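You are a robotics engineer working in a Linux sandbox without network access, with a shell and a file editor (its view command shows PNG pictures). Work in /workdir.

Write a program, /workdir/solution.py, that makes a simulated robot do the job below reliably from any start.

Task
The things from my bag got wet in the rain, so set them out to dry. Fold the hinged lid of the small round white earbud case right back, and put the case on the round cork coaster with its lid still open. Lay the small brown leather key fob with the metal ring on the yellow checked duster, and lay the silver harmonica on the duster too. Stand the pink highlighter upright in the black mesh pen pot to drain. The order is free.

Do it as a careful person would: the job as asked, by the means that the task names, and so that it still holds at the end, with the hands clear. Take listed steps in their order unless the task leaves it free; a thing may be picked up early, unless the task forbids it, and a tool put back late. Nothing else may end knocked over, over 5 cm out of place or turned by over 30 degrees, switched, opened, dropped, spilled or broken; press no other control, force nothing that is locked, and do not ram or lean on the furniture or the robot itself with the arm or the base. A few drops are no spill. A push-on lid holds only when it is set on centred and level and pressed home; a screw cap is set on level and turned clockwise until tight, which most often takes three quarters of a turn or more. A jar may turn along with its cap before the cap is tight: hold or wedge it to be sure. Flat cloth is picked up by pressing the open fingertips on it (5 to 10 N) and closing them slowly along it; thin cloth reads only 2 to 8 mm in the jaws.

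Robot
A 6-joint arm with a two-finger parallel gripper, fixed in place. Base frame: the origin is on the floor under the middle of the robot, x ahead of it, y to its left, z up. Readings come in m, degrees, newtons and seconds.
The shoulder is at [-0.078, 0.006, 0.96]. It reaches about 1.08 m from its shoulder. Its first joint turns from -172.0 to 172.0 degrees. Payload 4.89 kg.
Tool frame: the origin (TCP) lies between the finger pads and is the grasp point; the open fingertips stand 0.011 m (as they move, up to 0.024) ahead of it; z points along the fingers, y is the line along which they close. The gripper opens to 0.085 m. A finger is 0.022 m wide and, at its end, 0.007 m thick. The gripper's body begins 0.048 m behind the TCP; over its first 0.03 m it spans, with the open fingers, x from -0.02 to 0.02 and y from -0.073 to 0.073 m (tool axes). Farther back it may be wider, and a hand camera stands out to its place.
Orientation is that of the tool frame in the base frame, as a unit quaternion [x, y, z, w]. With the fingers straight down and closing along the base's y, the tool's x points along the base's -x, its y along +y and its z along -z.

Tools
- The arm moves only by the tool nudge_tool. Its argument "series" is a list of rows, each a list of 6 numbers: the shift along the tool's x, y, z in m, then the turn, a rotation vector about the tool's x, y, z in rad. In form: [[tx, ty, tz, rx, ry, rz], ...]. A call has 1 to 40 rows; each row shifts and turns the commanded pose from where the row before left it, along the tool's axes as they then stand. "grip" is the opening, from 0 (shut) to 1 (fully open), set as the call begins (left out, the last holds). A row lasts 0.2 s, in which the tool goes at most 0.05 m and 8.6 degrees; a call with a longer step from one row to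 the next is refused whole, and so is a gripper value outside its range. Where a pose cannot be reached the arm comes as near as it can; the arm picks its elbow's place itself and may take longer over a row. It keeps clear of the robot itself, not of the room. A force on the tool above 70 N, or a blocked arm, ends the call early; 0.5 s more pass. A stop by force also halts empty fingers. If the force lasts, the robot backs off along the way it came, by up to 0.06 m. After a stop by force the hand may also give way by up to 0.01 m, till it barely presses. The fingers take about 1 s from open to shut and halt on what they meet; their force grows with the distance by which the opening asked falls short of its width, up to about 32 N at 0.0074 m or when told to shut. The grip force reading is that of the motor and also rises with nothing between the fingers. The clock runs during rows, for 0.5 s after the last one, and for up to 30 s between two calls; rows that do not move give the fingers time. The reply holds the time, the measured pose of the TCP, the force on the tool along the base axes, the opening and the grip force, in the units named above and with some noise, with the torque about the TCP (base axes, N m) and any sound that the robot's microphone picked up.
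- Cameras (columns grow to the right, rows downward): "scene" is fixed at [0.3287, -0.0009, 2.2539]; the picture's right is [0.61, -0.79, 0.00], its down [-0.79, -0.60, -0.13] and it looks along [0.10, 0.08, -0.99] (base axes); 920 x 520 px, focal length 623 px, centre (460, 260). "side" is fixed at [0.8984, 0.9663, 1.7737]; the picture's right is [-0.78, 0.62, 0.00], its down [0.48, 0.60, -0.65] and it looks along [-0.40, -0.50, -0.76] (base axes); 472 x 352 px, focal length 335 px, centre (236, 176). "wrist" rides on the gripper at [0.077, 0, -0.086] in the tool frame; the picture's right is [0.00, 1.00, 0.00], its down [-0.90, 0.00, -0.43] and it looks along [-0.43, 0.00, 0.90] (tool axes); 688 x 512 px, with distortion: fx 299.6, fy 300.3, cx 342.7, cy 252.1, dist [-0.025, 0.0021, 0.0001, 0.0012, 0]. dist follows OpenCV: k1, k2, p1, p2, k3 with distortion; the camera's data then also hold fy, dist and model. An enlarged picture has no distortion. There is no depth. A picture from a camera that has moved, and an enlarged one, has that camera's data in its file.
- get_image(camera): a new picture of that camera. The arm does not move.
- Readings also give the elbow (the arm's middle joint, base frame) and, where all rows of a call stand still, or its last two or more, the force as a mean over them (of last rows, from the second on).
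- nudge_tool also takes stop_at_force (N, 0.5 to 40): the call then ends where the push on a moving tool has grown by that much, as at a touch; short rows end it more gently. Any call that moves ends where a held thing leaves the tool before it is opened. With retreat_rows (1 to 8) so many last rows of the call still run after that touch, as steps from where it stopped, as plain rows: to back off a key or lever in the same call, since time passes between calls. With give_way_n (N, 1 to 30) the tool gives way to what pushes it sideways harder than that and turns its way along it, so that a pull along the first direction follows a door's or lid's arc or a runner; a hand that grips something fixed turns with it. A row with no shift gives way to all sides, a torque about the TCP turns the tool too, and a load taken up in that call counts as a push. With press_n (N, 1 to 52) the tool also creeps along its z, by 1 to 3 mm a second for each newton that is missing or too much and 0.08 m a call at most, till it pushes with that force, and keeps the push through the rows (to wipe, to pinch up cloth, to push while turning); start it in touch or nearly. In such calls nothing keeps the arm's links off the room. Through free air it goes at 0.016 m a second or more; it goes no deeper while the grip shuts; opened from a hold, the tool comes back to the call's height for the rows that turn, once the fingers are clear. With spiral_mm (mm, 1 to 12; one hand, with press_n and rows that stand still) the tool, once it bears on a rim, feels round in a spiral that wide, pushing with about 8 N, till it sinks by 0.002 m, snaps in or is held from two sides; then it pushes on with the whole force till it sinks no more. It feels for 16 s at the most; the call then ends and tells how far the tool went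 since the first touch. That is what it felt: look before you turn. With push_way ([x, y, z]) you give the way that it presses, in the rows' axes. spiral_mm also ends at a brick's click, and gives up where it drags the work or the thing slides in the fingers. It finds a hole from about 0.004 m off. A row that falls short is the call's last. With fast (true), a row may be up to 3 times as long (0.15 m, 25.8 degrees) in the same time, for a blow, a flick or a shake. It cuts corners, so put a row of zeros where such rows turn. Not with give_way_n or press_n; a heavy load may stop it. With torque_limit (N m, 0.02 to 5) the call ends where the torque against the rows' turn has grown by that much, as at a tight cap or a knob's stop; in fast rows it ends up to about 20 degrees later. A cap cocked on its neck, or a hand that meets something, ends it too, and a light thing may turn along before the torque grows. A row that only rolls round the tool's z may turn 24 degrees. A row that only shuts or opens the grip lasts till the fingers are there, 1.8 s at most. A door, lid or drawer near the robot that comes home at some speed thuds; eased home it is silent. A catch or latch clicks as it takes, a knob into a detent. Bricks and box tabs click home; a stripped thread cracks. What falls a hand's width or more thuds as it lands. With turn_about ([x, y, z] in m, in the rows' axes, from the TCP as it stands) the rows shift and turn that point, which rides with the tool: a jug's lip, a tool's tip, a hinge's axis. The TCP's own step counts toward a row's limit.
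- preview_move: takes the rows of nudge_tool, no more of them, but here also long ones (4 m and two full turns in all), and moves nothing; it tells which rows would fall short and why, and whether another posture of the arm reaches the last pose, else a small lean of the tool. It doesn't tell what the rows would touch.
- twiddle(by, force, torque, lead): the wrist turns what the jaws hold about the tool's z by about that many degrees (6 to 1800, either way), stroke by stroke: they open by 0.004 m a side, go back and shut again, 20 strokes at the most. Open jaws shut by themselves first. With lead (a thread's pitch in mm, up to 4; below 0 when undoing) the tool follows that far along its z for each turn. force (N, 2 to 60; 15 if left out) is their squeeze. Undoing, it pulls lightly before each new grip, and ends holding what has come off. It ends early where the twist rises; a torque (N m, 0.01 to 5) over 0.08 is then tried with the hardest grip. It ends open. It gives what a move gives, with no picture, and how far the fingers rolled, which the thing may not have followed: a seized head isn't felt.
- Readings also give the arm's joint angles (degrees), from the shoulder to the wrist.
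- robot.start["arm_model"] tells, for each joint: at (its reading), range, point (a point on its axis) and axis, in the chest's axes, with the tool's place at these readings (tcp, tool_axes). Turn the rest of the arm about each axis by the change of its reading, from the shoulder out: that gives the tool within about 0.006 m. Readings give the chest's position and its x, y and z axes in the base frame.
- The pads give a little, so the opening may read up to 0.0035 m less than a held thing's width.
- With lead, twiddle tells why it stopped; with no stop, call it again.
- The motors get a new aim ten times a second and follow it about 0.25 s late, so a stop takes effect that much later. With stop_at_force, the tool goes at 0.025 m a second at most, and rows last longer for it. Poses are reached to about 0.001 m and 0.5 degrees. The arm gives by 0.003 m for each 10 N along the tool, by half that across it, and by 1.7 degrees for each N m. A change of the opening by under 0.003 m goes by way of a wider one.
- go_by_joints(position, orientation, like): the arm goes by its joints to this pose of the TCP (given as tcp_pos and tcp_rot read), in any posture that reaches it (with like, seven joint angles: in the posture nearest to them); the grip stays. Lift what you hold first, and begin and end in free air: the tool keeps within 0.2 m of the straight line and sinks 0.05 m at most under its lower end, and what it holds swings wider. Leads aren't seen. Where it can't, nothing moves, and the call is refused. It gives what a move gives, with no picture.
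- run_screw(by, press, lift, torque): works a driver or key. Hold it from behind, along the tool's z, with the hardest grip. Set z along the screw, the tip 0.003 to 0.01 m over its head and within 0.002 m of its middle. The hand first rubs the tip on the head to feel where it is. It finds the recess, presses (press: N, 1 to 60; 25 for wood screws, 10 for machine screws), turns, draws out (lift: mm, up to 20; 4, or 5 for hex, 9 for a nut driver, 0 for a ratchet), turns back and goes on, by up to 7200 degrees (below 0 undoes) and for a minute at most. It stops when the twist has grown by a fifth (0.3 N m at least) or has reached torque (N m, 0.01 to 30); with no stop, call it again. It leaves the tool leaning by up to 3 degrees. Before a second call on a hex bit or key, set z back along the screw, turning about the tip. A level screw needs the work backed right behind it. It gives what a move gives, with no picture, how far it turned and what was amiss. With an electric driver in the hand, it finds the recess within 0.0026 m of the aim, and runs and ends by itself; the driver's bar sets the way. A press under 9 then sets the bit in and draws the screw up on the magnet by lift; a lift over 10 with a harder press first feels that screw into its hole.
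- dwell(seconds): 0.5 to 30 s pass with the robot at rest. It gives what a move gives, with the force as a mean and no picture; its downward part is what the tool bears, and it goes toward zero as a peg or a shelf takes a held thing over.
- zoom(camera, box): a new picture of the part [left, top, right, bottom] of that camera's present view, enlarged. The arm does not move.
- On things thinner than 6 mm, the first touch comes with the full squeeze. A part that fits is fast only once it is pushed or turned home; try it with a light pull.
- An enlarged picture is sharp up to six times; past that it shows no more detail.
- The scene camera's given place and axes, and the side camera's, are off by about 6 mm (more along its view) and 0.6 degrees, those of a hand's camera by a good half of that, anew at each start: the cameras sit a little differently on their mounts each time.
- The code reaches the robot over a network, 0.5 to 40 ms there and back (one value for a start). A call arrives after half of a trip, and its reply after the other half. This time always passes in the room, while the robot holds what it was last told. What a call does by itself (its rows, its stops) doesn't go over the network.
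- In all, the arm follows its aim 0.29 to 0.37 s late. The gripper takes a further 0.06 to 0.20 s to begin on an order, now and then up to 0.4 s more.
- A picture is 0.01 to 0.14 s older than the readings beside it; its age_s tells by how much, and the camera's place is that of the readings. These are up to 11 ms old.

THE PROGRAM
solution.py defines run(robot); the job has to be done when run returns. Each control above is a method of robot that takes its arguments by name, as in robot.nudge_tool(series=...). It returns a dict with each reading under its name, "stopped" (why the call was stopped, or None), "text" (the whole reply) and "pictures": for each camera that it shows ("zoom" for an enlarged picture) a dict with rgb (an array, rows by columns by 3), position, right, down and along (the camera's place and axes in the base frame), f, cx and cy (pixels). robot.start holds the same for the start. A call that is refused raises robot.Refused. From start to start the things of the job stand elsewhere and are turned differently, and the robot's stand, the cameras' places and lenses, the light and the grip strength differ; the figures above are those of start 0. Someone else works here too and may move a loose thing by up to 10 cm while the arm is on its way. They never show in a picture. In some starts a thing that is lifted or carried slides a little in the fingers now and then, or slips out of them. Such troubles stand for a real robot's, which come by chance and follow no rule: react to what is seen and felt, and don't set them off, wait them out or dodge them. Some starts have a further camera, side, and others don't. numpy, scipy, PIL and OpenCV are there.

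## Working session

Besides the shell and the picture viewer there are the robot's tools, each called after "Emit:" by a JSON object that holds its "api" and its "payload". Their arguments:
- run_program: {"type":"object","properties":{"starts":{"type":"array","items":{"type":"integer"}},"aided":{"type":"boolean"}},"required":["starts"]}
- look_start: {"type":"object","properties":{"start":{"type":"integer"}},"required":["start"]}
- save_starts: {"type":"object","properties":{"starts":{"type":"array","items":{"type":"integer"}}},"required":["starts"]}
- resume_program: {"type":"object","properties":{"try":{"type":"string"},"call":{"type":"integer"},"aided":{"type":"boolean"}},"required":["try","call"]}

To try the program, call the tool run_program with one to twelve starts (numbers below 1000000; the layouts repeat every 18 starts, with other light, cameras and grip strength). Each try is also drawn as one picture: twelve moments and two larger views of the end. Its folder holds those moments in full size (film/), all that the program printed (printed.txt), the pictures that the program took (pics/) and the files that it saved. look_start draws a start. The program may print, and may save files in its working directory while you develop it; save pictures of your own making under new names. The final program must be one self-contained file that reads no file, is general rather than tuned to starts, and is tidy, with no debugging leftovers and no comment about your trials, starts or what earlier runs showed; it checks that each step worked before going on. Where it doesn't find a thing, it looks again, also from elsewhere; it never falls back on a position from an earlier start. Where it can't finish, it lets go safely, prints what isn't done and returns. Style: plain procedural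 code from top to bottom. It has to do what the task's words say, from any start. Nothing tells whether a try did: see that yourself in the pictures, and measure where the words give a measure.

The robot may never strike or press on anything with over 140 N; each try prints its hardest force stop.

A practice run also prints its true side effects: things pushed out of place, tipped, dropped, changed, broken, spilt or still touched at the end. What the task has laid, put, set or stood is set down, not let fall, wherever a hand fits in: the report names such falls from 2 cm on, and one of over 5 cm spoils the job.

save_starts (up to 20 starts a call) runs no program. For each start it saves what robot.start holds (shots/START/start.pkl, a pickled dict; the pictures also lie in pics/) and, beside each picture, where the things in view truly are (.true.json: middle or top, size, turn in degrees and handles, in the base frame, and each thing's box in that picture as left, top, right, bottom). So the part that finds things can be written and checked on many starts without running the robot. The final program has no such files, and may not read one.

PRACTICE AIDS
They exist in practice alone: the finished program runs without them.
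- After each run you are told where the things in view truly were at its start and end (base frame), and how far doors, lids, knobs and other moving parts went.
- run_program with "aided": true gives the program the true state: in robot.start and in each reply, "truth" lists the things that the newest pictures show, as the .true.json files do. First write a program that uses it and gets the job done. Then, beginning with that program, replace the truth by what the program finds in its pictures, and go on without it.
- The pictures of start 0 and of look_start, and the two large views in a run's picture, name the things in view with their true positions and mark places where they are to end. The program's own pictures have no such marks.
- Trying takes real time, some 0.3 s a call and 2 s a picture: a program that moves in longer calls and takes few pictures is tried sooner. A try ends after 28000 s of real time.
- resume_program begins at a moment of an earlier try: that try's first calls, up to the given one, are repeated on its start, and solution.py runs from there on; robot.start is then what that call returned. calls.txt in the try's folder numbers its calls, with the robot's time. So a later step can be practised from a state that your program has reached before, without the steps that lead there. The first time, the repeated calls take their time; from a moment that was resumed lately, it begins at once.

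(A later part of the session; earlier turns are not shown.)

```bash
cd /workdir/dev; cat p6_*.py
```

```text
# ---------------------------------------------------------------- looking

def hand_view(robot, points=None, past_load=True):
    """A picture of the hand camera; with points, an enlarged one of the part that shows them."""
    if points is None:
        view = as_view(robot.get_image(camera="wrist")["pictures"]["wrist"])
    else:
        spots = pixels(world.camera, moved(world.camera_tcp @ np.linalg.inv(world.tcp), points))
        size = np.array(world.camera.clear.shape[::-1])
        half = size / 2 * np.clip((np.ptp(spots, axis=0) / size).max(), 1 / 6, 0.9)
        middle = np.clip((spots.min(0) + spots.max(0)) / 2, half, size - half)
        box = [int(edge) for edge in np.r_[middle - half, middle + half]]
        view = as_view(robot.zoom(camera="wrist", box=box)["pictures"]["zoom"])
    remount(view, world.mount)
    for piece in finger_blocks(world.width) + [corners(0.038, 0.04, 0.001) - 0.066 * Z]:
        blank_out(view, moved(world.tcp, piece))
    if world.held and past_load:
        blank_out(view, moved(world.tcp @ world.held.pose, load_points(world.held)))
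    keep(view)  #DEV
    return view


def camera_at(eye, yaw, pitch=0, roll=0):
    """The tool pose that puts the hand camera at a point; `yaw` is the side on which it rides."""
    return shift(eye) @ turn(Z, yaw) @ POINTING_DOWN @ turn(X, roll) @ turn(Y, pitch) @ shift(-CAMERA)


def on_arc(bearing, radius, height):
    return np.r_[world.base[:2], world.desk + height] + turn(Z, bearing)[:3, 0] * radius


def sweep(robot, bearings, radius, height, outward):
    """Pictures from an arc round the robot, with the picture's long side across the arc."""
    side = 1 if bearings[-1] > bearings[0] else -1
    views = []
    for bearing in bearings:
        eye = on_arc(bearing, radius, height)
        travel(robot, camera_at(eye, bearing + 90 * side, 10, -outward * side), grip=1)
        views.append(hand_view(robot))
    return views


def tilted_views(robot):
    """Pictures with the hand camera turned and tilted in all directions."""
    views = []
    for number, bearing in enumerate(np.linspace(70, 30, 9)):
        way = np.radians(100 * number)
        travel(robot, camera_at(on_arc(bearing, 0.58, 0.44), bearing + 90 + 22 * number,
                                12 + 26 * np.cos(way), 25 * np.sin(way)))
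        views.append(hand_view(robot))
    return views


def survey(robot):
    """Look over the desk; calibrate the hand camera and measure the desk's height the first time."""
    rows = [sweep(robot, np.linspace(90, 10, 10), 0.62, 0.5, 20),
            sweep(robot, np.linspace(20, 90, 12), 0.76, 0.4, 0)]
    if not world.overview:
        world.wood = wood_shades(rows[0] + rows[1])
        world.mount = camera_mount(rows[0] + rows[1] + tilted_views(robot))
        for view in rows[0] + rows[1]:
            remount(view, world.mount)
    points = surface_points(stereo_pairs(rows[0]) + stereo_pairs(rows[1]))
    if not world.overview:
        levels = []
        for view in rows[1]:
            some = points[None, ::len(points) // 30000 + 1]
            rgb, shown = sample(view, some)
            levels.append(some[shown & (np.abs(against_wood(rgb, world.wood)) < (0.04, 0.05, 0.3)).all(2), 2])
        world.desk = np.median(np.concatenate(levels))
        log("desk", world.desk, world.wood[100, :2], world.wood[100, 2])  #DEV
    world.heights[:] = 0
    add_to_map(points)
    clear_known_things()
    world.overview = rows[0] + rows[1]
    return world.overview


def viewpoints(spot, slant):
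    """Three poses from which the hand camera looks down on a spot; none if it is out of reach."""
    bearing = heading(spot - world.base)
    for extra, side in itertools.product((0, 5, -5, 10, -10, 15, -15, 20, -20, 25, 30), (180, 100, 260)):
        frame = shift(spot) @ turn(Z, bearing + side)
        back = 0.39 * np.tan(np.radians(9 + slant + extra))
        poses = [camera_at(moved(frame, np.array([back + x, y, 0.39])), bearing + side, -slant - extra)
                 for x, y in ((-0.025, -0.05), (0.05, 0), (-0.025, 0.05))]
        if all(joints_for(pose) is not None for pose in poses):
            return poses
    return []


def scan(robot, name, spot, slant=0):
    """Look at a spot from three sides: whole pictures, enlarged ones and the surface points."""
    poses = viewpoints(spot, slant)
    if not poses:
        raise RuntimeError(f"the hand camera cannot be brought over the {name}")
    half = {FOB: 0.055, CASE: 0.065}.get(name, 0.085)
    frame = shift(spot + Z * LOOKS[name].top / 2) @ turn(Z, heading(spot - world.base))
    seen = SimpleNamespace(wide=[], close=[])
    for pose in poses:
        travel(robot, pose)
        if world.width < FULL_OPENING - 0.005 and not world.held:
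            set_opening(robot, FULL_OPENING, 1)
        seen.wide.append(hand_view(robot))
        if name != DUSTER:
            seen.close.append(hand_view(robot, moved(frame, corners(half, half, 0))))
    seen.points = surface_points(stereo_pairs(seen.wide + seen.wide[:1]))
    return seen


def ground_level(points, name, pose, lid):
    """The height of what a thing stands on: the coaster, or else the low surface points round it."""
    if name != COASTER and COASTER in world.things:
        coaster = world.things[COASTER].pose[:3, 3]
        if np.linalg.norm((middle_of(name, pose) - coaster)[:2]) < 0.045:
            return coaster[2] + LOOKS[COASTER].top
    body = moved(pose, body_points(name, lid))
    around = footprint(body, 0.024) & ~footprint(body, 0.008)
    levels = points[around[cells(points)] & (np.abs(points[:, 2] - world.desk - 0.003) < 0.008), 2]
    return np.median(levels) if len(levels) > 30 else world.desk


def colour_shares(name, views, fit):
    """How well the views have a thing's colour within its outline, and just outside it."""
    body = {FOB: leather() / 1000, POT: ring(0.0385, 0.004)}.get(name, body_points(name, fit.lid))
    within, around = [np.zeros(1)], [np.zeros(1)]
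    for view in views:
        zones = np.zeros_like(view.clear)
        for zone, margin in enumerate((0.016, 0.005, 0), 1):
            grown = np.vstack(moved(fit.pose, body) + ring(margin, 0, 8)[:, None])
            cv2.fillConvexPoly(zones, cv2.convexHull(np.int32(pixels(view, grown))), zone)
        within.append(likeness(name, view.rgb[zones * view.clear == 3], world.wood))
        around.append(likeness(name, view.rgb[zones * view.clear == 1], world.wood))
    return np.concatenate(within).mean(), np.concatenate(around).mean()


def believable(name, views, fit):
    within, around = colour_shares(name, views, fit)
    log("fit", name, fit.pose[:3, 3], heading(fit.pose[:3, 0]), "lean %.0f" % lean(fit.pose[:3, 2]), "lid", fit.lid, "around %.2f" % around, "score %.2f" % fit.score, "colour %.2f" % within, error(name, fit))  #DEV
    sketch(name, views, fit)  #DEV
    return fit.score + (within - around) / 4 > 0.6 and (within > 0.12 or fit.score > 0.7)


def fit_duster(views, spot):
    """The duster's middle and outline, if the views show it whole near a spot."""
    step = 0.002
    grid = level_grid(spot, 280, step)
    yellow = mosaic(views, grid, lambda rgb: likeness(DUSTER, rgb, world.wood))
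    patches, _ = ndimage.label(cv2.GaussianBlur(yellow, (0, 0), 2) > 0.4)
    sizes = np.bincount(patches.ravel(), minlength=2)[1:]
    cloth = ndimage.binary_fill_holes(patches == sizes.argmax() + 1)
    log("duster", cloth.sum() * step ** 2, grid[cloth].mean(0))  #DEV
    if cloth.sum() * step ** 2 < 0.025 or np.linalg.norm(grid[cloth].mean(0) - spot) > 0.04:
        return None
    return SimpleNamespace(pose=shift(grid[cloth].mean(0)), lid=0,
                           outline=grid[cloth & ~ndimage.binary_erosion(cloth)])


def turned_to_hinge(views, pose):
    """A shut case is round but for its hinge pin: turn its pose till the pin is where the rim looks odd."""
    rim = moved(pose, np.array([ring(-radius, HINGE[2], 360)[:-1] for radius in (0.0195, 0.02)]))
    shade = np.log(np.float32(np.vstack([sample(view, rim)[0] for view in views])) + 20)
    odd = np.abs(shade - ndimage.median_filter(shade, (1, 91, 1), mode="wrap")).sum((0, 2))
    return pose @ turn(Z, ndimage.uniform_filter1d(odd, 29, mode="wrap").argmax())


def fit_thing(name, seen, spot):
    """A thing's pose in a scan of a spot, or None if it is not there."""
    if name == DUSTER:
        return fit_duster(seen.wide, spot)
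    fits = []
    for fallen in (False, True) if name == CASE else (False,):
        for pose, lid, doubt in rough_fits(name, seen.close, spot, resting_poses(name, fallen), 0.04):
            level = ground_level(seen.points, name, pose, lid)
            sight = seen.close[1].eye - pose[:3, 3]
            pose = shift(sight * (level - spot[2]) / sight[2]) @ pose
            fit = refined(name, seen.close, pose, lid, ANYHOW if fallen else ON_DESK)
            fits.append((fit.score - doubt, fit))
        fit = max(fits, key=lambda entry: entry[0])[1]
        if fit.score > 0.72:
            break
    if name == CASE and fit.lid < LID_CATCH:
        fit.pose, fit.lid = turned_to_hinge(seen.close, fit.pose), 0
    return fit if believable(name, seen.close, fit) else None


def further_views(robot, nearby):
    """One set of pictures after another in which to search for a thing."""
    if nearby:
        yield nearby
    else:
        yield world.overview
    if not world.held:
        yield survey(robot)
    yield [as_view(robot.get_image(camera="scene")["pictures"]["scene"], fixed=True)]


def note_place(name, pose):
    world.last_place[name] = np.r_[middle_of(name, pose)[:2], world.desk + 0.002]


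def look_for(robot, name, spot):
    """Scan a spot for a thing and note it down if it is there."""
    seen = scan(robot, name, spot)
    seen.fit = fit_thing(name, seen, spot)
    if seen.fit:
        world.things[name] = seen.fit
        world.measured.add(name)
        note_place(name, seen.fit.pose)
    add_to_map(seen.points)
    clear_known_things()
    return seen


def locate(robot, name):
    """Find and measure a thing: where it was last, else near there, else anywhere."""
    if name in world.measured:
        return
    tried, nearby = [], []
    if name in world.last_place:
        seen = look_for(robot, name, world.last_place[name])
        if seen.fit:
            return
        nearby = seen.wide
        world.things.pop(name, None)
    for views in further_views(robot, nearby):
        for spot in likely_spots(name, views):
            if sum(np.linalg.norm(spot - other) < 0.02 for other in tried) < 2 and viewpoints(spot, 0):
                tried.append(spot)
                if look_for(robot, name, spot).fit:
                    return
    raise LookupError(f"the {name} was not found")


def still_there(robot, name):
    """Check from where the hand now is that a thing has not been moved, and correct its place."""
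    thing = world.things[name]
    if name == DUSTER:
        rgb, shown = sample(hand_view(robot), level_grid(thing.pose[:3, 3], 35, 0.005))
        log("duster there", shown.mean(), (likeness(DUSTER, rgb[shown], world.wood) > 0.3).mean())  #DEV
        return shown.any() and (likeness(DUSTER, rgb[shown], world.wood) > 0.3).mean() > 0.7
    margin = corners(0.015, 0.015, 0)[:, None]
    views = [hand_view(robot, np.vstack(thing_points(name) + margin))]
    free = UNTURNED if name == CASE and thing.lid < LID_CATCH else ON_DESK
    fit = max((refined(name, views, thing.pose, thing.lid, free, widths) for widths in (WIDE, NARROW)),
              key=lambda fit: fit.score)
    believable(name, views, fit)  #DEV
    if fit.score < 0.48 or gap(fit.pose, thing.pose)[0] > 0.006:
        return False
    world.things[name] = fit
    return True


def pivots(held):
    """The poses, in the tool's frame, into which a held thing may swing between the pads."""
    contact = Z * (fingertip(world.width) - 0.007)
    return np.array([turn(Y, angle, contact) @ held.pose for angle in range(-90, 91, 5)])


def slid_pose(view, held):
    """A held thing's new pose in the tool's frame, if a picture clearly shows it to have slid."""
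    # The search runs in a frame that has the thing at its origin and the camera straight above.
    middle = moved(world.tcp, Z * fingertip(world.width))
    up = unit(view.eye - middle)
    across = unit(np.cross(world.tcp[:3, 1], up))
    frame = shift(middle)
    frame[:3, :3] = np.c_[across, np.cross(up, across), up]
    frame = shift(Z * LOOKS[held.name].level) @ np.linalg.inv(frame)
    view.eye, view.axes, tool = moved(frame, view.eye), frame[:3, :3] @ view.axes, frame @ world.tcp
    before = max((refined(held.name, [view], tool @ held.pose, lid, HELD_FAST, NARROW)
                  for lid in np.arange(held.lid, -1, -4)[:7]), key=lambda fit: fit.score)
    ways = [(poses, held.lid, 0) for poses in np.array_split(tool @ pivots(held), 12)]
    fits = [refined(held.name, [view], pose, lid, PIVOTED)
            for pose, lid, _ in rough_fits(held.name, [view], np.zeros(3), ways, 0.016)]
    log("in hand", held.name, before.score, before.lid, [(round(f.score, 2), round(f.matched / (before.matched + 1e-6), 2)) for f in fits if f.score > before.score + .03])  #DEV
    fits = [fit for fit in fits if fit.score > before.score + 0.06 and fit.matched > 0.9 * before.matched]
    return np.linalg.inv(tool) @ max(fits, key=lambda fit: fit.matched * fit.score ** 4).pose if fits else None
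```

```bash
cd /workdir/dev; cat p7_*.py
```

```text
# ---------------------------------------------------------------- choosing grasps and set-downs

HOVER = 0.07
GOALS = {HARMONICA: DUSTER, FOB: DUSTER, PEN: POT, CASE: COASTER}
CASE_WIDTH, LID_THICKNESS = 0.038, 0.0174
DRAG, OVERSWING = 0.018, 5
SLACK, TIGHT_SLACK = 0.016, 0.009
OPEN_ENOUGH = LID_OPEN - 5


def load_points(held):
    """Points of a held thing, close enough together for checking its clearance."""
    points = body_points(held.name, held.lid)
    points = points[::len(points) // 60 + 1]
    return np.vstack([points * (share, 1, 1) for share in (1, 0.7, 0.4, 0.1)])


def pinch(point, depth, width, yaw, pitch, roll=0):
    """The tool pose whose pads meet a thing at a point and end `depth` lower than it."""
    pose = turn(Z, yaw) @ POINTING_DOWN @ turn(X, roll) @ turn(Y, pitch)
    pad = moved(pose, np.array([(x, 0, fingertip(width) - back) for x in np.linspace(-0.011, 0.011, 23)
                                for back in np.linspace(0, 0.03, 31)]))
    level = pad[:, 2].min() + depth
    contact = pad[np.abs(pad[:, 2] - level) < 0.001].mean(0)
    return shift(point - np.r_[contact[:2], level]) @ pose


def option(cost, tool, width, slack=SLACK):
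    """A pose of the tool with the pads on either side of a thing, and what speaks against it."""
    return SimpleNamespace(cost=cost, tool=tool, width=width, opening=width + slack)


def grasps(name, pose):
    """The ways to grip a thing that lies in a pose."""
    centre, length, top = middle_of(name, pose), pose[:3, 0], pose[:3, 2]
    yaw = heading(length)

    def grasp(cost, point, depth, width, *angles):
        return option(cost, pinch(point, depth, width, *angles), width)

    if name == HARMONICA:
        return [grasp(50 * abs(along) + abs(pitch) / 40 + abs(roll) / 5, centre + along * length,
                      0.0065 - abs(roll) / 4000, 0.028, yaw + flip, pitch, roll)
                for along in (0, -0.012, 0.012, -0.024, 0.024) for flip in (0, 180)
                for pitch in (0, -15, 15, -30, 30, 45) for roll in (0, -8, 8, -16, 16)]
    if name == FOB:
        # The leather is gripped end to end, or else across the end that is clear of the ring.
        holds = [(abs(skew) / 15, 0, 0.046, 90 + skew) for skew in (0, -12, 12, -24, 24, -32, 32)]
        holds += [(3 + abs(skew) / 8, -0.018, 0.027, skew) for skew in (0, -12, 12)]
        return [grasp(cost + abs(pitch) / 30 + abs(roll) / 2, centre + along * length, 0.003, width,
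                      yaw + flip + skew, pitch, roll)
                for cost, along, width, skew in holds for flip in (0, 180)
                for pitch in (0, -12, 12, -24, 24, -33, 33, -40, 42, 50) for roll in (0, -3, 3)]
    if name == PEN:
        # Gripped near one end with the fingers slanting toward the other, it can be swung upright.
        return [grasp(abs(slant - 45) / 20 + 0.4 * (end < 0) + 0.5 * (side < 0) + 30 * (along - 0.034) + abs(roll) / 4,
                      centre + end * along * length, 0.0075, 0.017, heading(-end * side * length), side * slant, roll)
                for end in (1, -1) for along in (0.034, 0.045) for roll in (0, -8, 8)
                for side, slant in ((1, 45), (1, 55), (1, 35), (1, 25), (-1, 30))]
    if lean(top) > 20:
        # The hand leans part of the way with a case that lies: clear of the lid, and able to stand it up.
        return [grasp(abs(bias) / 15 + 1.5 * (flip < 0) + abs(roll) / 4, centre, 0.01, CASE_WIDTH,
                      heading(-flip * top), flip * (0.64 * lean(top) + bias), roll)
                for roll in (0, -8, 8, -16, 16) for flip in (1, -1) for bias in (0, -8, -16, -24, -32)]
    return [grasp(abs(pitch) / 30 + abs(roll) / 5 + abs(skew) / 10, centre, 0.013, CASE_WIDTH,
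                  yaw + flip + skew, pitch, roll)
            for flip in (0, 180) for skew in (0, -15, 15, -30, 30, -50, 50)
            for pitch in (0, -12, 12, -24, 24, 36) for roll in (0, -5, 5, -10, 10)]


def pose_cost(room, pose, opening):
    """What speaks against a pose of the hand: little room or little reach; infinite if it is barred."""
    points = moved(pose, hand_points(opening))
    free = clearance(room, points)
    behind_pads = hand_points(opening)[:, 2] < -0.02
    if free < 0.002 or points[behind_pads, 2].min() < world.desk + 0.01:
        return np.inf
    joints = joints_for(pose)
    if joints is None or arm_clearance(room, joints) < 0.012:
        return np.inf
    if joints_for(shift(HOVER * Z) @ pose, 0.3, joints) is None:
        return np.inf
    return 0.02 / free + abs(joints[6]) / 400 + 8 / joints[3]


def ranked(room, options):
    """The best possible ones among the options, with the costs of their poses added, in order."""
    possible = []
    for entry in sorted(options, key=lambda entry: entry.cost):
        if len(possible) >= 40 and entry.cost > min(other.cost for other in possible):
            break
        entry.cost += pose_cost(room, entry.tool, entry.opening)
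        if np.isfinite(entry.cost):
            possible.append(entry)
    return sorted(possible, key=lambda entry: entry.cost)


def lid_raisings(case, lid):
    """The ways to raise the lid by its sides till a finger fits under it: (cost, tool poses)."""
    if lid < LID_CATCH:
        # A shut case is first tilted forward; it then rolls back on to its foot with the lid ajar.
        tilted = shift(0.005 * Z) @ turn(Y, 45, WAIST)
        motions = [np.eye(4), shift(0.005 * Z), shift(-DRAG * X) @ tilted]
        motions += [tilted @ turn(-Y, angle, HINGE) for angle in range(0, 96, 19)]
        motions += [turn(Y, angle, TOE) @ turn(-Y, LID_RAISED + angle, HINGE) for angle in (30, 15, 0)]
        height, depth = 0.0045, 0.003
    else:
        motions = [turn(-Y, angle, HINGE) for angle in np.linspace(0, LID_RAISED - lid, 8)]
        motions.append(shift(0.001 * Z) @ motions[-1])
        height, depth = 0.0075, 0.0055
    motions = case @ motions @ np.linalg.inv(case)
    side = moved(case @ turn(-Y, lid, HINGE), Z * HINGE[2])
    side[2] = max(side[2], moved(case, HINGE)[2] + height)
    return [(abs(pitch) / 30, motions @ pinch(side, depth, CASE_WIDTH, heading(case[:3, 0]) + flip, pitch))
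            for flip in (0, 180) for pitch in (0, -8, 8, -16, 16, -24, 24)]


def lid_foldings(case, lid):
    """The ways to fold the lid back, gripped between its top and its underside: (cost, tool poses)."""
    # The body hangs from the hinge, a little lifted, and leans back once the lid is at its stop.
    lids = np.array([turn(-Y, angle, HINGE) for angle in np.linspace(lid + 2, LID_OPEN + OVERSWING, 19)])
    lids[1:, 2, 3] += 0.003
    middles = case @ lids @ shift((HINGE[2] + LID_THICKNESS / 2) * Z)
    toward_hinge = turn(Y, -90) @ shift((0.002 - fingertip(LID_THICKNESS)) * Z)
    return [(abs(slant) / 20, middles @ turn(Z, slant) @ toward_hinge @ turn(Z, flip))
            for flip in (-90, 90) for slant in (0, -12, 12, -24, 24)]


def best_swing(room, swings, opening):
    """The cost and the number of the best among some ways to swing the lid."""
    costs = [cost + max(pose_cost(room, pose, opening) for pose in poses[[0, 2, len(poses) // 2, -1]])
             for cost, poses in swings]
    return min(costs), int(np.argmin(costs))


def opening_cost(room, case, lid):
    """What the next step in opening the lid would cost, with the case in this pose."""
    if lid < LID_AJAR:
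        return best_swing(room, lid_raisings(case, lid), CASE_WIDTH + SLACK)[0]
    return best_swing(room, lid_foldings(case, lid), LID_THICKNESS + SLACK)[0]


def regrip_cost(room, case):
    """What it would cost to pick the open case up again, were it to roll on to its back."""
    choices = [ranked(room, grasps(CASE, case @ turn(Z, swerve) @ turn(-Y, 55, HEEL))[:3]) for swerve in (-25, 25)]
    return np.mean([min([entry.cost for entry in options] + [8]) for options in choices])


def set_downs(room, held):
    """The possible ways to set a held thing down at its goal, the best first."""
    goal = world.things[GOALS[held.name]].pose[:3, 3]
    options = []
    for yaw in range(0, 360, 15):
        frame = shift(goal) @ turn(Z, yaw)
        if held.name == PEN:
            lower_end = np.sign(held.pose[2, 0])
            across = (np.linalg.inv(held.pose) @ turn(Z, 90))[:3, 0]
            upright = turn(Y, 90 * lower_end) @ turn(X, -np.degrees(np.arctan2(across[2], across[1])))
            options.append((0, frame @ shift(0.066 * Z) @ upright))
        elif held.name == CASE:
            # Let go on its toe it would rock over backward, so it is set down heel first.
            pose = frame @ shift(LOOKS[COASTER].top * Z)
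            cost = sum(min(20, opening_cost(room, pose, lid)) for lid in {held.lid, max(held.lid, LID_AJAR)})
            options.append((cost + regrip_cost(room, pose) / 2, pose @ turn(-Y, 0.6)))
        else:
            others = [thing_points(name) for name in (FOB, HARMONICA) if name in world.things and name != held.name]
            for flip in (0, 180):
                pose = frame @ shift(0.04 * Y) @ turn(Z, flip) @ held.rest
                points = moved(pose, load_points(held))
                apart = min([cKDTree(other).query(points)[0].min() for other in others] + [0.05])
                inside = cKDTree(thing_points(DUSTER)).query(points)[0].min()
                options.append((0.1 / (apart + 0.001) + 0.05 / min(inside + 0.001, 0.05), pose))
    return ranked(room, [option(cost, pose @ np.linalg.inv(held.pose), held.width) for cost, pose in options])


def as_held(name, tool, width):
    """A thing as it will sit in the hand: the pads centre it and turn it square to themselves."""
    thing = world.things[name]
    pose = np.linalg.inv(tool) @ thing.pose
    contact = middle_of(name, pose)
    if name != FOB:
        up = tool[2, :3]
        pose = turn(unit(np.cross(Y, up)), np.degrees(np.arcsin(up[1])), contact) @ pose
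    lying = turn(Z, -heading(thing.pose[:3, 0])) @ placed_at(thing.pose, np.zeros(3))
    rest = shift(-Z * moved(lying, body_points(name, thing.lid))[:, 2].min()) @ lying
    return SimpleNamespace(name=name, lid=thing.lid, pose=shift(-contact[1] * Y) @ pose, rest=rest,
                           origin=thing.pose, grasp=tool, width=width)


def choose_grasp(name):
    """The best grasp of a thing from which it can also be set down at its goal."""
    room = surroundings(name)
    goal_room = surroundings(name, GOALS[name])
    options = grasps(name, world.things[name].pose)
    for grasp in options:
        grasp.cost += sum(np.dot(gap(grasp.tool, failed), (1000, 1)) < 15 for failed in world.failed_grasps)
    options += [option(grasp.cost + 2, grasp.tool, grasp.width, TIGHT_SLACK) for grasp in options]
    for grasp in ranked(room, options):
        if set_downs(goal_room, as_held(name, grasp.tool, grasp.width)):
            log("grasp", name, grasp.cost, "open", grasp.opening, grasp.tool[:3, 3], "z", grasp.tool[:3, 2], "y", grasp.tool[:3, 1], joints_for(grasp.tool), clearance(room, moved(grasp.tool, hand_points(grasp.opening))))  #DEV
            return grasp
    raise LookupError(f"no way was found to grip the {name}")


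def choose_set_down(held):
    """The best tool pose for setting the held thing down at its goal."""
    options = set_downs(surroundings(GOALS[held.name]), held)
    if not options:
        raise RuntimeError(f"there is no room for the hand at the {GOALS[held.name]}")
    tool = min(options, key=lambda entry: entry.cost + abs(joints_for(entry.tool)[6] - world.joints[6]) / 200).tool
    log("place", held.name, options[0].cost, tool[:3, 3], "z", tool[:3, 2], "x", tool[:3, 0], joints_for(tool))  #DEV
    return tool


# ---------------------------------------------------------------- handling

def holding(width):
    """Whether the fingers are closed on something of about this width."""
    return 0.65 * width < world.width < width + 0.007


def confirm_hold():
    if not holding(world.held.width):
        raise RuntimeError(f"the {world.held.name} slipped out of the fingers")


def confirm_place(robot, name):
    if not still_there(robot, name):
        raise RuntimeError(f"the {name} is no longer where it was seen")


def sits_as_before(robot):
    """Check that the held thing has not slid in the fingers; if it has, note how it now sits."""
    confirm_hold()
    held = world.held
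    if held.name not in (PEN, CASE):
        return True
    swept = np.vstack([moved(pose, load_points(held)) for pose in world.tcp @ pivots(held)])
    pose = slid_pose(hand_view(robot, swept, past_load=False), held)
    log("sits", held.name, pose is not None and ("SLID", gap(pose, held.pose)), error(held.name, SimpleNamespace(pose=world.tcp @ held.pose)))  #DEV
    if pose is not None:
        held.pose = pose
    return pose is None


def rise(robot, height=HOVER):
    return follow(robot, [shift(height * Z) @ world.aim], step=0.012, pause=1)


def approach(robot, pose, opening):
    """Bring the empty hand over its work, and make sure that the tall pot has not been put in its way."""
    travel(robot, pose, grip=opening / FULL_OPENING)
    pot = world.things.get(POT)
    if pot and np.linalg.norm((pot.pose - pose)[:2, 3]) < 0.24 and not still_there(robot, POT):
        world.measured.discard(POT)
        locate(robot, POT)
        if gap(pot.pose, world.things[POT].pose)[0] > 0.006:
            raise RuntimeError(f"the {POT} has been moved")
        travel(robot, pose, grip=opening / FULL_OPENING)


def half_shut_lid(robot):
    """Roll the gripped, lying case against its lid, if the hand has room: it then stands up more surely."""
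    case = world.tcp @ world.held.pose
    rolled = turn(-case[:3, 1], (world.held.lid - 52) / 2.5, middle_of(CASE, case)) @ world.aim
    if np.isfinite(pose_cost(surroundings(COASTER), rolled, CASE_WIDTH)):
        upright = world.aim
        follow(robot, [rolled], pause=1, stop_at_force=8)
        follow(robot, [upright])
        world.held.lid = 72


def pick_up(robot, name):
    grasp = choose_grasp(name)
    world.failed_grasps.append(grasp.tool)
    on_thing = np.linalg.inv(world.things[name].pose) @ grasp.tool
    approach(robot, shift(HOVER * Z) @ grasp.tool, grasp.opening)
    confirm_place(robot, name)
    tool = world.things[name].pose @ on_thing
    if name in (FOB, PEN):
        # Thin things are gripped right down at the desk, so feel for it.
        swing = (fingertip(grasp.width) - fingertip(grasp.opening)) * -tool[2, 2]
        touched = lower_to(robot, shift(-(swing + 0.006) * Z) @ tool, 3)
        short = world.aim[2, 3] + swing - tool[2, 3] - abs(tool[2, 1]) * grasp.opening / 2
        log("touch", touched, short, world.tcp[2, 3] - world.aim[2, 3])  #DEV
        if short > 0.005:
            raise RuntimeError(f"the fingers met something beside the {name}")
        rise(robot, swing + 0.001 if touched else swing + 0.003)
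    elif lower_to(robot, tool) and world.aim[2, 3] - tool[2, 3] > 0.003:
        raise RuntimeError(f"the fingers met something beside the {name}")
    confirm_place(robot, name)
    set_opening(robot, grasp.width + 0.005, 1)
    set_opening(robot, 0, 3)
    log("width", world.width)  #DEV
    if not holding(grasp.width):
        raise RuntimeError(f"the fingers did not close on the {name}")
    world.held = as_held(name, world.tcp, grasp.width)
    del world.things[name]
    if world.held.lid > 72 and lean(world.held.origin[:3, 2]) > 20:
        half_shut_lid(robot)
    if not rise(robot, 0.02) or not holding(grasp.width):
        raise RuntimeError(f"the {name} did not come up with the hand")
    world.failed_grasps.pop()


def put_down(robot, tool):
    """Lower the held thing until it stands, with the tool about at this pose, and let it go."""
    name = world.held.name
    touched = lower_to(robot, shift(-0.012 * Z) @ tool, 3)
    short = world.aim[2, 3] - tool[2, 3]
    log("down", touched, short, world.width)  #DEV
    confirm_hold()
    if not touched or short > 0.025:
        raise RuntimeError(f"the {name} did not come to rest where it should")
    if name == CASE and sits_as_before(robot):
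        # The open case only just balances, so its foot has to lie quite flat when it is let go.
        press_down(robot, 12)
        press_down(robot, 2)
    inhand(robot, "down")  #DEV
    let_go(robot)


def let_go(robot):
    """Open the fingers gently and draw the hand out upward."""
    held, world.held = world.held, None
    width = world.width
    if held:
        pose = world.tcp @ held.pose
        world.things[held.name] = SimpleNamespace(pose=pose, lid=held.lid)
        note_place(held.name, pose)
    set_opening(robot, width + 0.005, 4)
    set_opening(robot, width + SLACK)
    rise(robot)


def carry_to_goal(robot):
    goal = GOALS[world.held.name]
    sits_as_before(robot)
    for _ in range(4):
        tool, seen_at = choose_set_down(world.held), world.things[goal].pose[:3, 3]
        travel(robot, shift((LOOKS[goal].top + 0.022) * Z) @ tool)
        if sits_as_before(robot):
            if still_there(robot, goal):
                break
            if goal != POT:
                raise RuntimeError(f"the {goal} is no longer where it was seen")
            # The pot may now stand in the way back, so it is looked for with the load in the hand.
            world.measured.discard(POT)
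            locate(robot, POT)
    else:
        raise RuntimeError(f"the {world.held.name} could not be brought over the {goal}")
    tool = shift(world.things[goal].pose[:3, 3] - seen_at) @ tool
    lower_to(robot, shift((0.75 * LOOKS[goal].top + 0.004) * Z) @ tool, 3)
    confirm_hold()
    confirm_place(robot, goal)
    put_down(robot, tool)


def grip_lid(robot, swings, width, slack, squeeze):
    """Take hold of the lid for the best of its swings; give the tool poses of that swing."""
    lid = world.things[CASE].lid
    ways = swings(world.things[CASE].pose, lid)
    number = best_swing(surroundings(CASE, COASTER), ways, width + SLACK)[1]
    log("swing", number, lid, ways[number][1][0][:3, 2], joints_for(ways[number][1][0]), joints_for(ways[number][1][-1]))  #DEV
    approach(robot, ways[number][1][0] @ shift(-0.045 * Z), width + slack)
    confirm_place(robot, CASE)
    poses = swings(world.things[CASE].pose, lid)[number][1]
    if lower_to(robot, poses[0]):
        raise RuntimeError("the fingers met something beside the lid")
    tr("inserted")  #DEV
    set_opening(robot, width + 0.004, 1)
    set_opening(robot, width - squeeze, 3)
    log("lid width", world.width)  #DEV
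    tr("gripped")  #DEV
    if world.width < width - min(0.007, 0.7 * squeeze):
        raise RuntimeError("the fingers did not close on the lid")
    return poses


def raise_lid(robot):
    shut = world.things[CASE].lid < LID_CATCH
    poses = grip_lid(robot, lid_raisings, CASE_WIDTH, SLACK, CASE_WIDTH if shut else 0.005)
    if shut:
        # Drawn along on its front, the body drags behind and so comes out of the lid's catch.
        follow(robot, poses[1:3], pause=1, stop_at_force=15)
        press_down(robot, 3)
        press_down(robot, 3, DRAG * world.things[CASE].pose[:3, 0])
    follow(robot, poses[3 if shut else 1:], pause=1, stop_at_force=15)
    tr("raised")  #DEV
    let_go(robot)


def fold_lid(robot):
    poses = grip_lid(robot, lid_foldings, LID_THICKNESS, TIGHT_SLACK, 0.005)
    if not follow(robot, poses[1:], pause=1, stop_at_force=15):
        raise RuntimeError("the hand met something while folding the lid")
    tr("swung")  #DEV
    # The open case only just balances: it is left leaning on the rear finger, which eases it upright.
    set_opening(robot, LID_THICKNESS + 0.005, 3)
    tr("leans")  #DEV
    case = world.things[CASE].pose
    upright = shift(0.004 * case[:3, 0]) @ turn(case[:3, 1], OVERSWING, moved(case, HEEL)) @ poses[-1]
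    follow(robot, [shift(0.002 * case[:3, 0]) @ upright], step=0.0008, pause=2)
    tr("pushed")  #DEV
    follow(robot, [upright], step=0.0004, pause=1)
    set_opening(robot, LID_THICKNESS + SLACK)
    follow(robot, [upright @ shift(-HOVER * Z)], step=0.012)


def take_back(robot):
    """Bring the held thing over the place that it came from, lying as it did there if the hand can."""
    held = world.held
    tool = held.origin @ np.linalg.inv(held.pose)
    if not np.isfinite(pose_cost(surroundings(), tool, held.width + TIGHT_SLACK)):
        tool = held.grasp
    lowest = moved(tool @ held.pose, load_points(held))[:, 2].min()
    rise(robot, 0.01)
    travel(robot, shift((world.desk + 0.025 - lowest) * Z) @ tool)


def recover(robot):
    """After a step has failed: put back what is held, or else set it down on the spot, and draw back."""
    set_opening(robot, 0 if world.held else world.width + 0.004)
    if world.held and holding(world.held.width):
        with contextlib.suppress(RuntimeError, robot.Refused):
            take_back(robot)
    if world.held and holding(world.held.width):
        lower_to(robot, shift((world.desk - world.aim[2, 3]) * Z) @ world.aim, 3)
        let_go(robot)
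    if world.held:
        note_place(world.held.name, world.tcp @ world.held.pose)
        world.held = None
    rise(robot, max(0, world.desk + 0.1 - world.aim[2, 3]))


# ---------------------------------------------------------------- checking

def pen_stands_in_pot(robot):
    """Whether the highlighter passes through the pot's mouth, seen aslant from three sides."""
    pot = world.things[POT].pose[:3, 3]
    mouth = pot + Z * (LOOKS[POT].top - 0.01)
    grid = level_grid(mouth, 90, 0.001)
    pink = np.linalg.norm(grid - mouth, axis=2) < 0.04
    for view in scan(robot, POT, pot, slant=18).close:
        pink &= against_wood(sample(view, grid)[0], world.wood) @ (1, -1, 0) > 0.25
    log("pink", pink.sum())  #DEV
    if not 60 < pink.sum() < 1500:
        return False
    world.things[PEN] = SimpleNamespace(pose=shift(grid[pink].mean(0) - 0.024 * Z) @ turn(Y, 90), lid=0)
    return True


def is_in_place(robot, name):
    """Look at a thing and at its goal, and tell whether it is there."""
    goal = GOALS[name]
    locate(robot, goal)
    middle = world.things[goal].pose[:3, 3]
    if name == PEN:
        if PEN in world.handled and pen_stands_in_pot(robot):
            return True
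        locate(robot, PEN)
        return False
    locate(robot, name)
    thing = world.things[name]
    if name == CASE:
        return np.linalg.norm((thing.pose[:3, 3] - middle)[:2]) < 0.03 and lean(thing.pose[:3, 2]) < 10
    outline = cv2.convexHull(np.float32(thing_points(DUSTER)[:, :2]))
    return all(cv2.pointPolygonTest(outline, (float(x), float(y)), True) > 0.008 for x, y, _ in thing_points(name))


def work_on(robot, name, placed):
    """Take the next step with a thing. The case is opened on the coaster, where it cannot roll far."""
    thing = world.things[name]
    if not placed or np.isinf(opening_cost(surroundings(CASE, COASTER), thing.pose, thing.lid)):
        pick_up(robot, name)
        carry_to_goal(robot)
    elif thing.lid < LID_AJAR:
        raise_lid(robot)
    else:
        fold_lid(robot)


def set_out(robot, name):
    """Work on one thing until it is seen to be right; tell whether it was right from the first."""
    troubles = 0
    for step in itertools.count():
        try:
            placed = is_in_place(robot, name)
            if placed and (name != CASE or world.things[CASE].lid >= OPEN_ENOUGH):
                world.undone.pop(name, None)
                return step == 0
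            world.undone[name] = "its lid is not folded right back" if placed else "it is not set in its place"
            if step == 10 or troubles == 4:
                return False
            world.handled.add(name)
            world.measured.discard(name)
            work_on(robot, name, placed)
        except (RuntimeError, LookupError, robot.Refused) as trouble:
            log("TROUBLE", name, repr(trouble))  #DEV
            troubles += 1
            world.undone[name] = str(trouble)
            world.measured -= {name, GOALS[name]}
            recover(robot)
            if step == 10 or troubles > 4 or isinstance(trouble, LookupError):
                return False


# ---------------------------------------------------------------- the job

def begin(robot):
    start = robot.start
    take_readings(start)
    world.aim, world.steady = world.tcp, 15
    world.arm, world.chest = start["arm_model"], np.array(start["chest position"])
    world.base = world.chest + world.arm["point"][0]
    world.camera, world.camera_tcp = as_view(start["pictures"]["wrist"]), world.tcp
    world.mount = np.zeros(6)
    world.desk = 0.75  # A usual desk, until it is measured.
    world.heights = np.zeros((CELLS, CELLS), np.float32)
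    world.solid = np.zeros((CELLS, CELLS), bool)
    world.overview, world.failed_grasps = [], []
    world.things, world.last_place = {}, {}
    world.held, world.handled, world.measured = None, set(), set()
    world.undone = {name: "not begun" for name in GOALS}


def run(robot):
    begin(robot)
    for _ in range(4):
        try:
            if world.undone:
                survey(robot)
            for name in (CASE, FOB, PEN, POT, COASTER):
                if name not in world.last_place:
                    with contextlib.suppress(LookupError):
                        locate(robot, name)
            # The job is done once a whole round finds nothing left to do.
            if all([set_out(robot, name) for name in GOALS]):
                break
        except (RuntimeError, ValueError, cv2.error, robot.Refused):
            log("TROUBLE outside", __import__("traceback").format_exc())  #DEV
            with contextlib.suppress(RuntimeError, robot.Refused):
                recover(robot)
        world.measured.clear()
    for name, reason in world.undone.items():
        print(f"Not done: {name}: {reason}")
```

```bash
cd /workdir/dev; cat p9_dev.py; cat lib.py; cat ed.py; cat sheet.py; cat rep.py; ls /workdir/runs | tail -30; df -h /workdir | tail -1
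```

```text
import pickle, time, os
_L = open("log.txt", "w"); _T = {}; _K = []; _S = []; _t = [0, 0]; _first = {}
def _f(a):
    if isinstance(a, np.ndarray): return str(np.round(a.astype(float), 4 if abs(a).max() < 3 else 1).tolist()).replace(" ", "")
    if isinstance(a, (float, np.floating)): return "%.4g" % a
    return str(a)
def log(*a): print("#%d %.0fs" % tuple(_t), *map(_f, a), file=_L, flush=True)
def _case(T):
    t, l = T[CASE], T[CASE + " lid"]; y = -unit(np.array(l['axis'], float)); c = np.array(t['centre'])
    a = unit(np.cross(y, (.3, .2, .9))); B = np.eye(4); B[:3, :3] = np.c_[a, y, np.cross(a, y)]
    Ps = [shift(c) @ B @ turn(Y, k) @ shift(-.0135 * Z) for k in np.arange(0, 360, .5)]
    return min(Ps, key=lambda P: np.linalg.norm(moved(P, HINGE) - l['pivot']) ** 2 * 1e6 + (lean(P[:3, 2]) - t['tilt']) ** 2)
def _true(n):
    t = _T[n]; P = shift(t['centre']) @ turn(Z, t['yaw'])
    if n == CASE and t['tilt'] > 1: return _case(_T)
    return P @ {CASE: shift([0, 0, -.0135]) @ turn(Z, -90), FOB: shift([0, .013, 0]), COASTER: shift([0, 0, -.003]), POT: shift([0, 0, -.049])}.get(n, np.eye(4))
def error(n, fit):
    if n not in _T: return ""
    P = _true(n)
    return "ERR " + _f(np.round((fit.pose - P)[:3, 3] * 1000, 1)) + " %.1f tilt %s" % (wrapped(heading(fit.pose[:3, 0]) - heading(P[:3, 0])) * (n not in (POT, COASTER)), _T[n]['tilt']) + (" lid %s" % _T.get(CASE + " lid", {}).get("now") if n == CASE else "")
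def keep(view):
    d = dict(vars(view)); d['rgb'] = cv2.imencode('.jpg', view.rgb, [1, 97, cv2.IMWRITE_JPEG_SAMPLING_FACTOR, cv2.IMWRITE_JPEG_SAMPLING_FACTOR_444])[1]; d['clear'] = cv2.imencode('.png', view.clear)[1]
    d.update(call=_t[0], tcp=world.tcp, width=world.width, truth=dict(_T), held=world.held and dict(vars(world.held)), things={k: dict(vars(v)) for k, v in world.things.items()}); _K.append(d)
def sketch(n, views, f, size=240):
    v = views[0]; uv = pixels(v, visible_edges(n, f.pose, f.lid, v.eye)[0])
    c = (uv.min(0) + uv.max(0)) / 2; k = size / (1.3 * np.ptp(uv, axis=0).max())
    im = v.rgb.copy(); im[..., 2][v.clear == 0] |= 96
    im = cv2.warpAffine(im, np.array([[k, 0, size / 2 - k * c[0]], [0, k, size / 2 - k * c[1]]]), (size, size))
    for p in (uv - c) * k + size / 2: cv2.circle(im, tuple(np.int32(p * 8)), 5, (0, 255, 0), -1, cv2.LINE_AA, 3)
    cv2.putText(im, "#%d %.2f" % (_t[0], f.score), (3, 14), 0, .5, (0, 255, 255), 1); _S.append(im)
def inhand(robot, tag):
    h = world.held; world.held = None
    v = hand_view(robot, np.vstack(moved(world.tcp @ h.pose, load_points(h)) + corners(.012, .012, .012)[:, None])); world.held = h; _K[-1]['held'] = dict(vars(h)); _K[-1]['tag'] = tag
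    f = SimpleNamespace(pose=world.tcp @ h.pose, lid=h.lid, score=0)
    log("inhand", tag, world.width, error(h.name, f))
    if tag == "arrived": sketch(h.name, [v], f)
def tr(tag): pass
class _Proxy:
    def __init__(s, r): s.r = r; s.start = r.start; s.Refused = r.Refused; s.note(r.start)
    def note(s, r):
        _t[1] = r.get("t", _t[1])
        for t in r.get("truth") or []:
            n = t["name"]
            if n in _T and n != "aa battery" and "lid" not in n and np.linalg.norm(np.subtract(t["centre"], _T[n]["centre"])) > .006 and not (getattr(world, "held", None) and world.held.name == n) and (n in getattr(world, "things", {}) or n not in getattr(world, "handled", ())):
                log("MOVED", n, _T[n]["centre"], _T[n].get("yaw"), t["centre"], t.get("yaw"), t.get("tilt"), "last seen", _T[n]["call"], "tcp", world.tcp[:3, 3])
            _T[n] = dict(t, call=_t[0])
        for l in r["text"].split("\n"):
            if "sound" in l or "hear" in l or "thud" in l: log("SOUND", l)
        return r
    def __getattr__(s, k):
        def call(**kw):
            _t[0] += 1
            if _t[0] > 1300: raise SystemError("too many calls")
            return s.note(getattr(s.r, k)(**kw))
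        return call
_run = run
def run(robot):
    try: _run(_Proxy(robot))
    finally:
        log("cpu", time.process_time(), "undone", world.undone, {n: (_T[n]["centre"], _T[n]["tilt"]) for n in GOALS if n in _T})
        pickle.dump(dict(views=_K, world={k: v for k, v in vars(world).items() if k not in ("overview",)}), open("data.pkl", "wb"))
        _S.extend([np.zeros((240, 240, 3), np.uint8)] * (-len(_S) % 8))
        if _S: cv2.imwrite("fits.jpg", np.vstack([np.hstack(_S[i:i + 8]) for i in range(0, len(_S), 8)])[..., ::-1])
        h = obstacles(); c = cv2.applyColorMap(np.uint8(np.sqrt(np.clip(h / .25, 0, 1)) * 255), cv2.COLORMAP_TURBO); c[~world.solid & (h == 0)] = 128
        cv2.imwrite("map.png", cv2.resize(c[310:620, 290:600][::-1], None, fx=2, fy=2, interpolation=cv2.INTER_NEAREST))
import glob,pickle,sys,time
src=''.join(open(f).read() for f in sorted(glob.glob('/workdir/dev/p[0-8]_*.py')))
exec(compile(src,'sol','exec'))
open('/tmp/sol_concat.py','w').write(src)
np.set_printoptions(precision=4,suppress=True,linewidth=170)
def log(*a): print(*a)
def error(*a): return ''
def sketch(*a): pass
from common import save,grid as tile
def load_run(d):
    D=pickle.load(open(glob.glob(f'/workdir/runs/{d}*/data.pkl')[0],'rb'))
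    vars(world).update(D['world'])
    if len(D['views'])>21: world.wood=wood_shades([V(d) for d in D['views'][:22]])
    return D['views']
def V(d):
    v=SimpleNamespace(**d); v.rgb=cv2.imdecode(d['rgb'],1); v.clear=cv2.imdecode(d['clear'],0); return v
def true_pose(n,T):
    t=T[n]; P=shift(t['centre'])@turn(Z,t['yaw'])
    return P@{CASE: shift([0,0,-.0135])@turn(Z,-90),FOB:shift([0,.013,0]),COASTER:shift([0,0,-.003]),POT:shift([0,0,-.049])}.get(n,np.eye(4))
def unmount(v,m):
    v.axes=v.axes@cv2.Rodrigues(-m[3:])[0]; v.eye=v.eye-v.axes@m[:3]
def crop(v,pts,size=300,k0=1.25,over=None):
    uv=pixels(v,pts); c=(uv.min(0)+uv.max(0))/2; k=size/(k0*np.ptp(uv,axis=0).max())
    im=cv2.warpAffine(v.rgb,np.array([[k,0,size/2-k*c[0]],[0,k,size/2-k*c[1]]]),(size,size),flags=cv2.INTER_CUBIC)
    if over is not None:
        for p in (pixels(v,over)-c)*k+size/2: cv2.circle(im,tuple(np.int32(p*8)),5,(0,255,0),-1,cv2.LINE_AA,3)
    return im
def scan_at(D,call):
    ds=[d for d in D if call-12<d['call']<=call][-6:]
    return SimpleNamespace(wide=[V(d) for d in ds[0::2]],close=[V(d) for d in ds[1::2]],truth=ds[-1]['truth'])
def fits_in(run):
    import re
    out=[];last=0
    for l in open(glob.glob(f'/workdir/runs/{run}*/log.txt')[0]):
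        if l[0]!='#': continue
        m=re.match(r'#(\d+) \S+ fit (\D+) (\[\S+\]).*score (\S+) colour (\S+)(?: ERR \[(\S+)\] (\S+))?',l); c=int(l.split()[0][1:])
        if m: out.append(SimpleNamespace(call=c,name=m[2],pos=np.array(eval(m[3])),score=float(m[4]),ok=bool(m[6]) and np.linalg.norm(eval(m[6]))<8,scan=c-last>=10,line=l))
        last=c
    return out
def overview(D):
    vs=[V(d) for d in D[:22]]
    for v in vs: remount(v,world.mount)
    return vs
def mapim(h=None):
    h = obstacles() if h is None else h; c = cv2.applyColorMap(np.uint8(np.sqrt(np.clip(h / .25, 0, 1)) * 255), cv2.COLORMAP_TURBO); c[~world.solid & (h == 0)] = 128
    return cv2.resize(c[340:590, 340:580][::-1,:,::-1], None, fx=1.6, fy=1.6, interpolation=cv2.INTER_NEAREST)
exec(open('/workdir/dev/p9_dev.py').read().split('def _true(')[0].split('flush=True)')[1])
def with_points(s):
    s.points=surface_points(stereo_pairs(s.wide+s.wide[:1])); return s
true_case=_case
def pic(run,n,width=.085):
    import json
    f=glob.glob(f'/workdir/runs/{run}/pics/{n:03d}_[wz]*.png')[0]; j=json.load(open(f[:-4]+'.json')); j['rgb']=cv2.imread(f)[...,::-1]
    v=as_view(j)
    if 'wrist' in f:
        Rc=unit(np.array([[0,1,0],[-.9,0,-.43],[-.43,0,.9]])).T; T=np.eye(4); T[:3,:3]=v.axes@Rc.T; T[:3,3]=v.eye-T[:3,:3]@CAMERA; v.tcp=T
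        for piece in finger_blocks(width) + [corners(0.038, 0.04, 0.001) - 0.066 * Z]: blank_out(v, moved(T, piece))
    return v
def tr(*a): pass
def sub(f,a,b,n=1):
    s=open('/workdir/dev/'+f).read()
    assert s.count(a)>=1,(f,a)
    assert n!=1 or s.count(a)==1,(f,a,s.count(a))
    open('/workdir/dev/'+f,'w').write(s.replace(a,b))
def setdef(f,name,text):
    import re
    s=open('/workdir/dev/'+f).read()
    m=re.search(r'^def %s\(.*?(?=\n\n\n|\Z)'%name,s,re.S|re.M); assert m,(f,name)
    t=text.strip('\n')
    s=s[:m.start()]+t+s[m.end():] if t else s[:m.start()]+s[m.end()+3:]
    if not s.endswith('\n'): s+='\n'
    open('/workdir/dev/'+f,'w').write(s)
import sys,glob,json,cv2,numpy as np,os
run,a,b=sys.argv[1],int(sys.argv[2]),int(sys.argv[3]); mode=sys.argv[4] if len(sys.argv)>4 else 'all'; W=int(sys.argv[5]) if len(sys.argv)>5 else 200
fs=sorted(glob.glob(f'/workdir/runs/{run}/pics/*.png'),key=lambda f:int(os.path.basename(f).split('_')[0]))
ims=[]
for f in fs:
    n=int(os.path.basename(f).split('_')[0])-1
    if not a<=n<=b: continue
    j=json.load(open(f[:-4]+'.json')); p=j['position']
    if mode=='low' and p[2]>1.1: continue
    if mode=='zoom' and 'zoom' not in f: continue
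    im=cv2.resize(cv2.imread(f),(W,W*3//4),interpolation=cv2.INTER_AREA)
    t=f"{n} {p[0]:.2f},{p[1]:.2f},{p[2]:.2f}"
    cv2.putText(im,t,(2,12),0,.42,(0,0,0),3);cv2.putText(im,t,(2,12),0,.42,(0,255,255),1); ims.append(im)
C=1600//W
print(len(ims)); ims=ims[:C*(1500//(W*3//4))]
ims+=[np.zeros_like(ims[0])]*(-len(ims)%C)
cv2.imwrite('/tmp/s.png',np.vstack([np.hstack(ims[i:i+C]) for i in range(0,len(ims),C)]))
import sys,glob,re
for pat in sys.argv[1:]:
  for f in sorted(glob.glob(f'/workdir/runs/{pat}*/log.txt')):
    print('==',f.split('/')[-2]); L=open(f).read().split('\n')
    print('  grasps',''.join(l.split()[3][0].upper() if 'highl' not in l else 'P' for l in L if re.match(r'#\S+ \S+ grasp ',l)),'swings',sum('s swing ' in l for l in L),'spots',sum(' spot ' in l for l in L), [l.split(' {')[0] for l in L if ' cpu ' in l])
    for l in L:
        if re.search('TROUBLE|SLID|SOUND|preview|Error',l) or ('MOVED' in l and 'earbud' not in l) or (' short ' in l and 'as much as was asked' not in l): print('  ',l[:170])
022_start40
023_start40
024_start40
025_start40
026_start40
027_start40
028_start43
029_start43
030_start43
031_start43
032_start50
032_start59
032_start60
032_start64
032_start69
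032_start70
032_start71
032_start72
033_start73
033_start74
033_start75
033_start76
033_start77
033_start78
034_start43
035_start43
036_start43
037_start43
038_start43
039_start43
/dev/vda        252G   10G   72G  13% /
```

```bash
cd /workdir/dev; python3 sheet.py 033_start77 480 600 zoom 200; cat /workdir/runs/033_start77/printed.txt | head; ls /workdir/runs/033_start77; grep -n -i "earbud" /workdir/runs/033_start77/*.txt | head -8 | cut -c1-400
```

```text
30
Not done: earbud case: the earbud case was not found
calls.txt
film
film.png
pics
printed.txt
solution.py
/workdir/runs/033_start77/printed.txt:1:Not done: earbud case: the earbud case was not found
```

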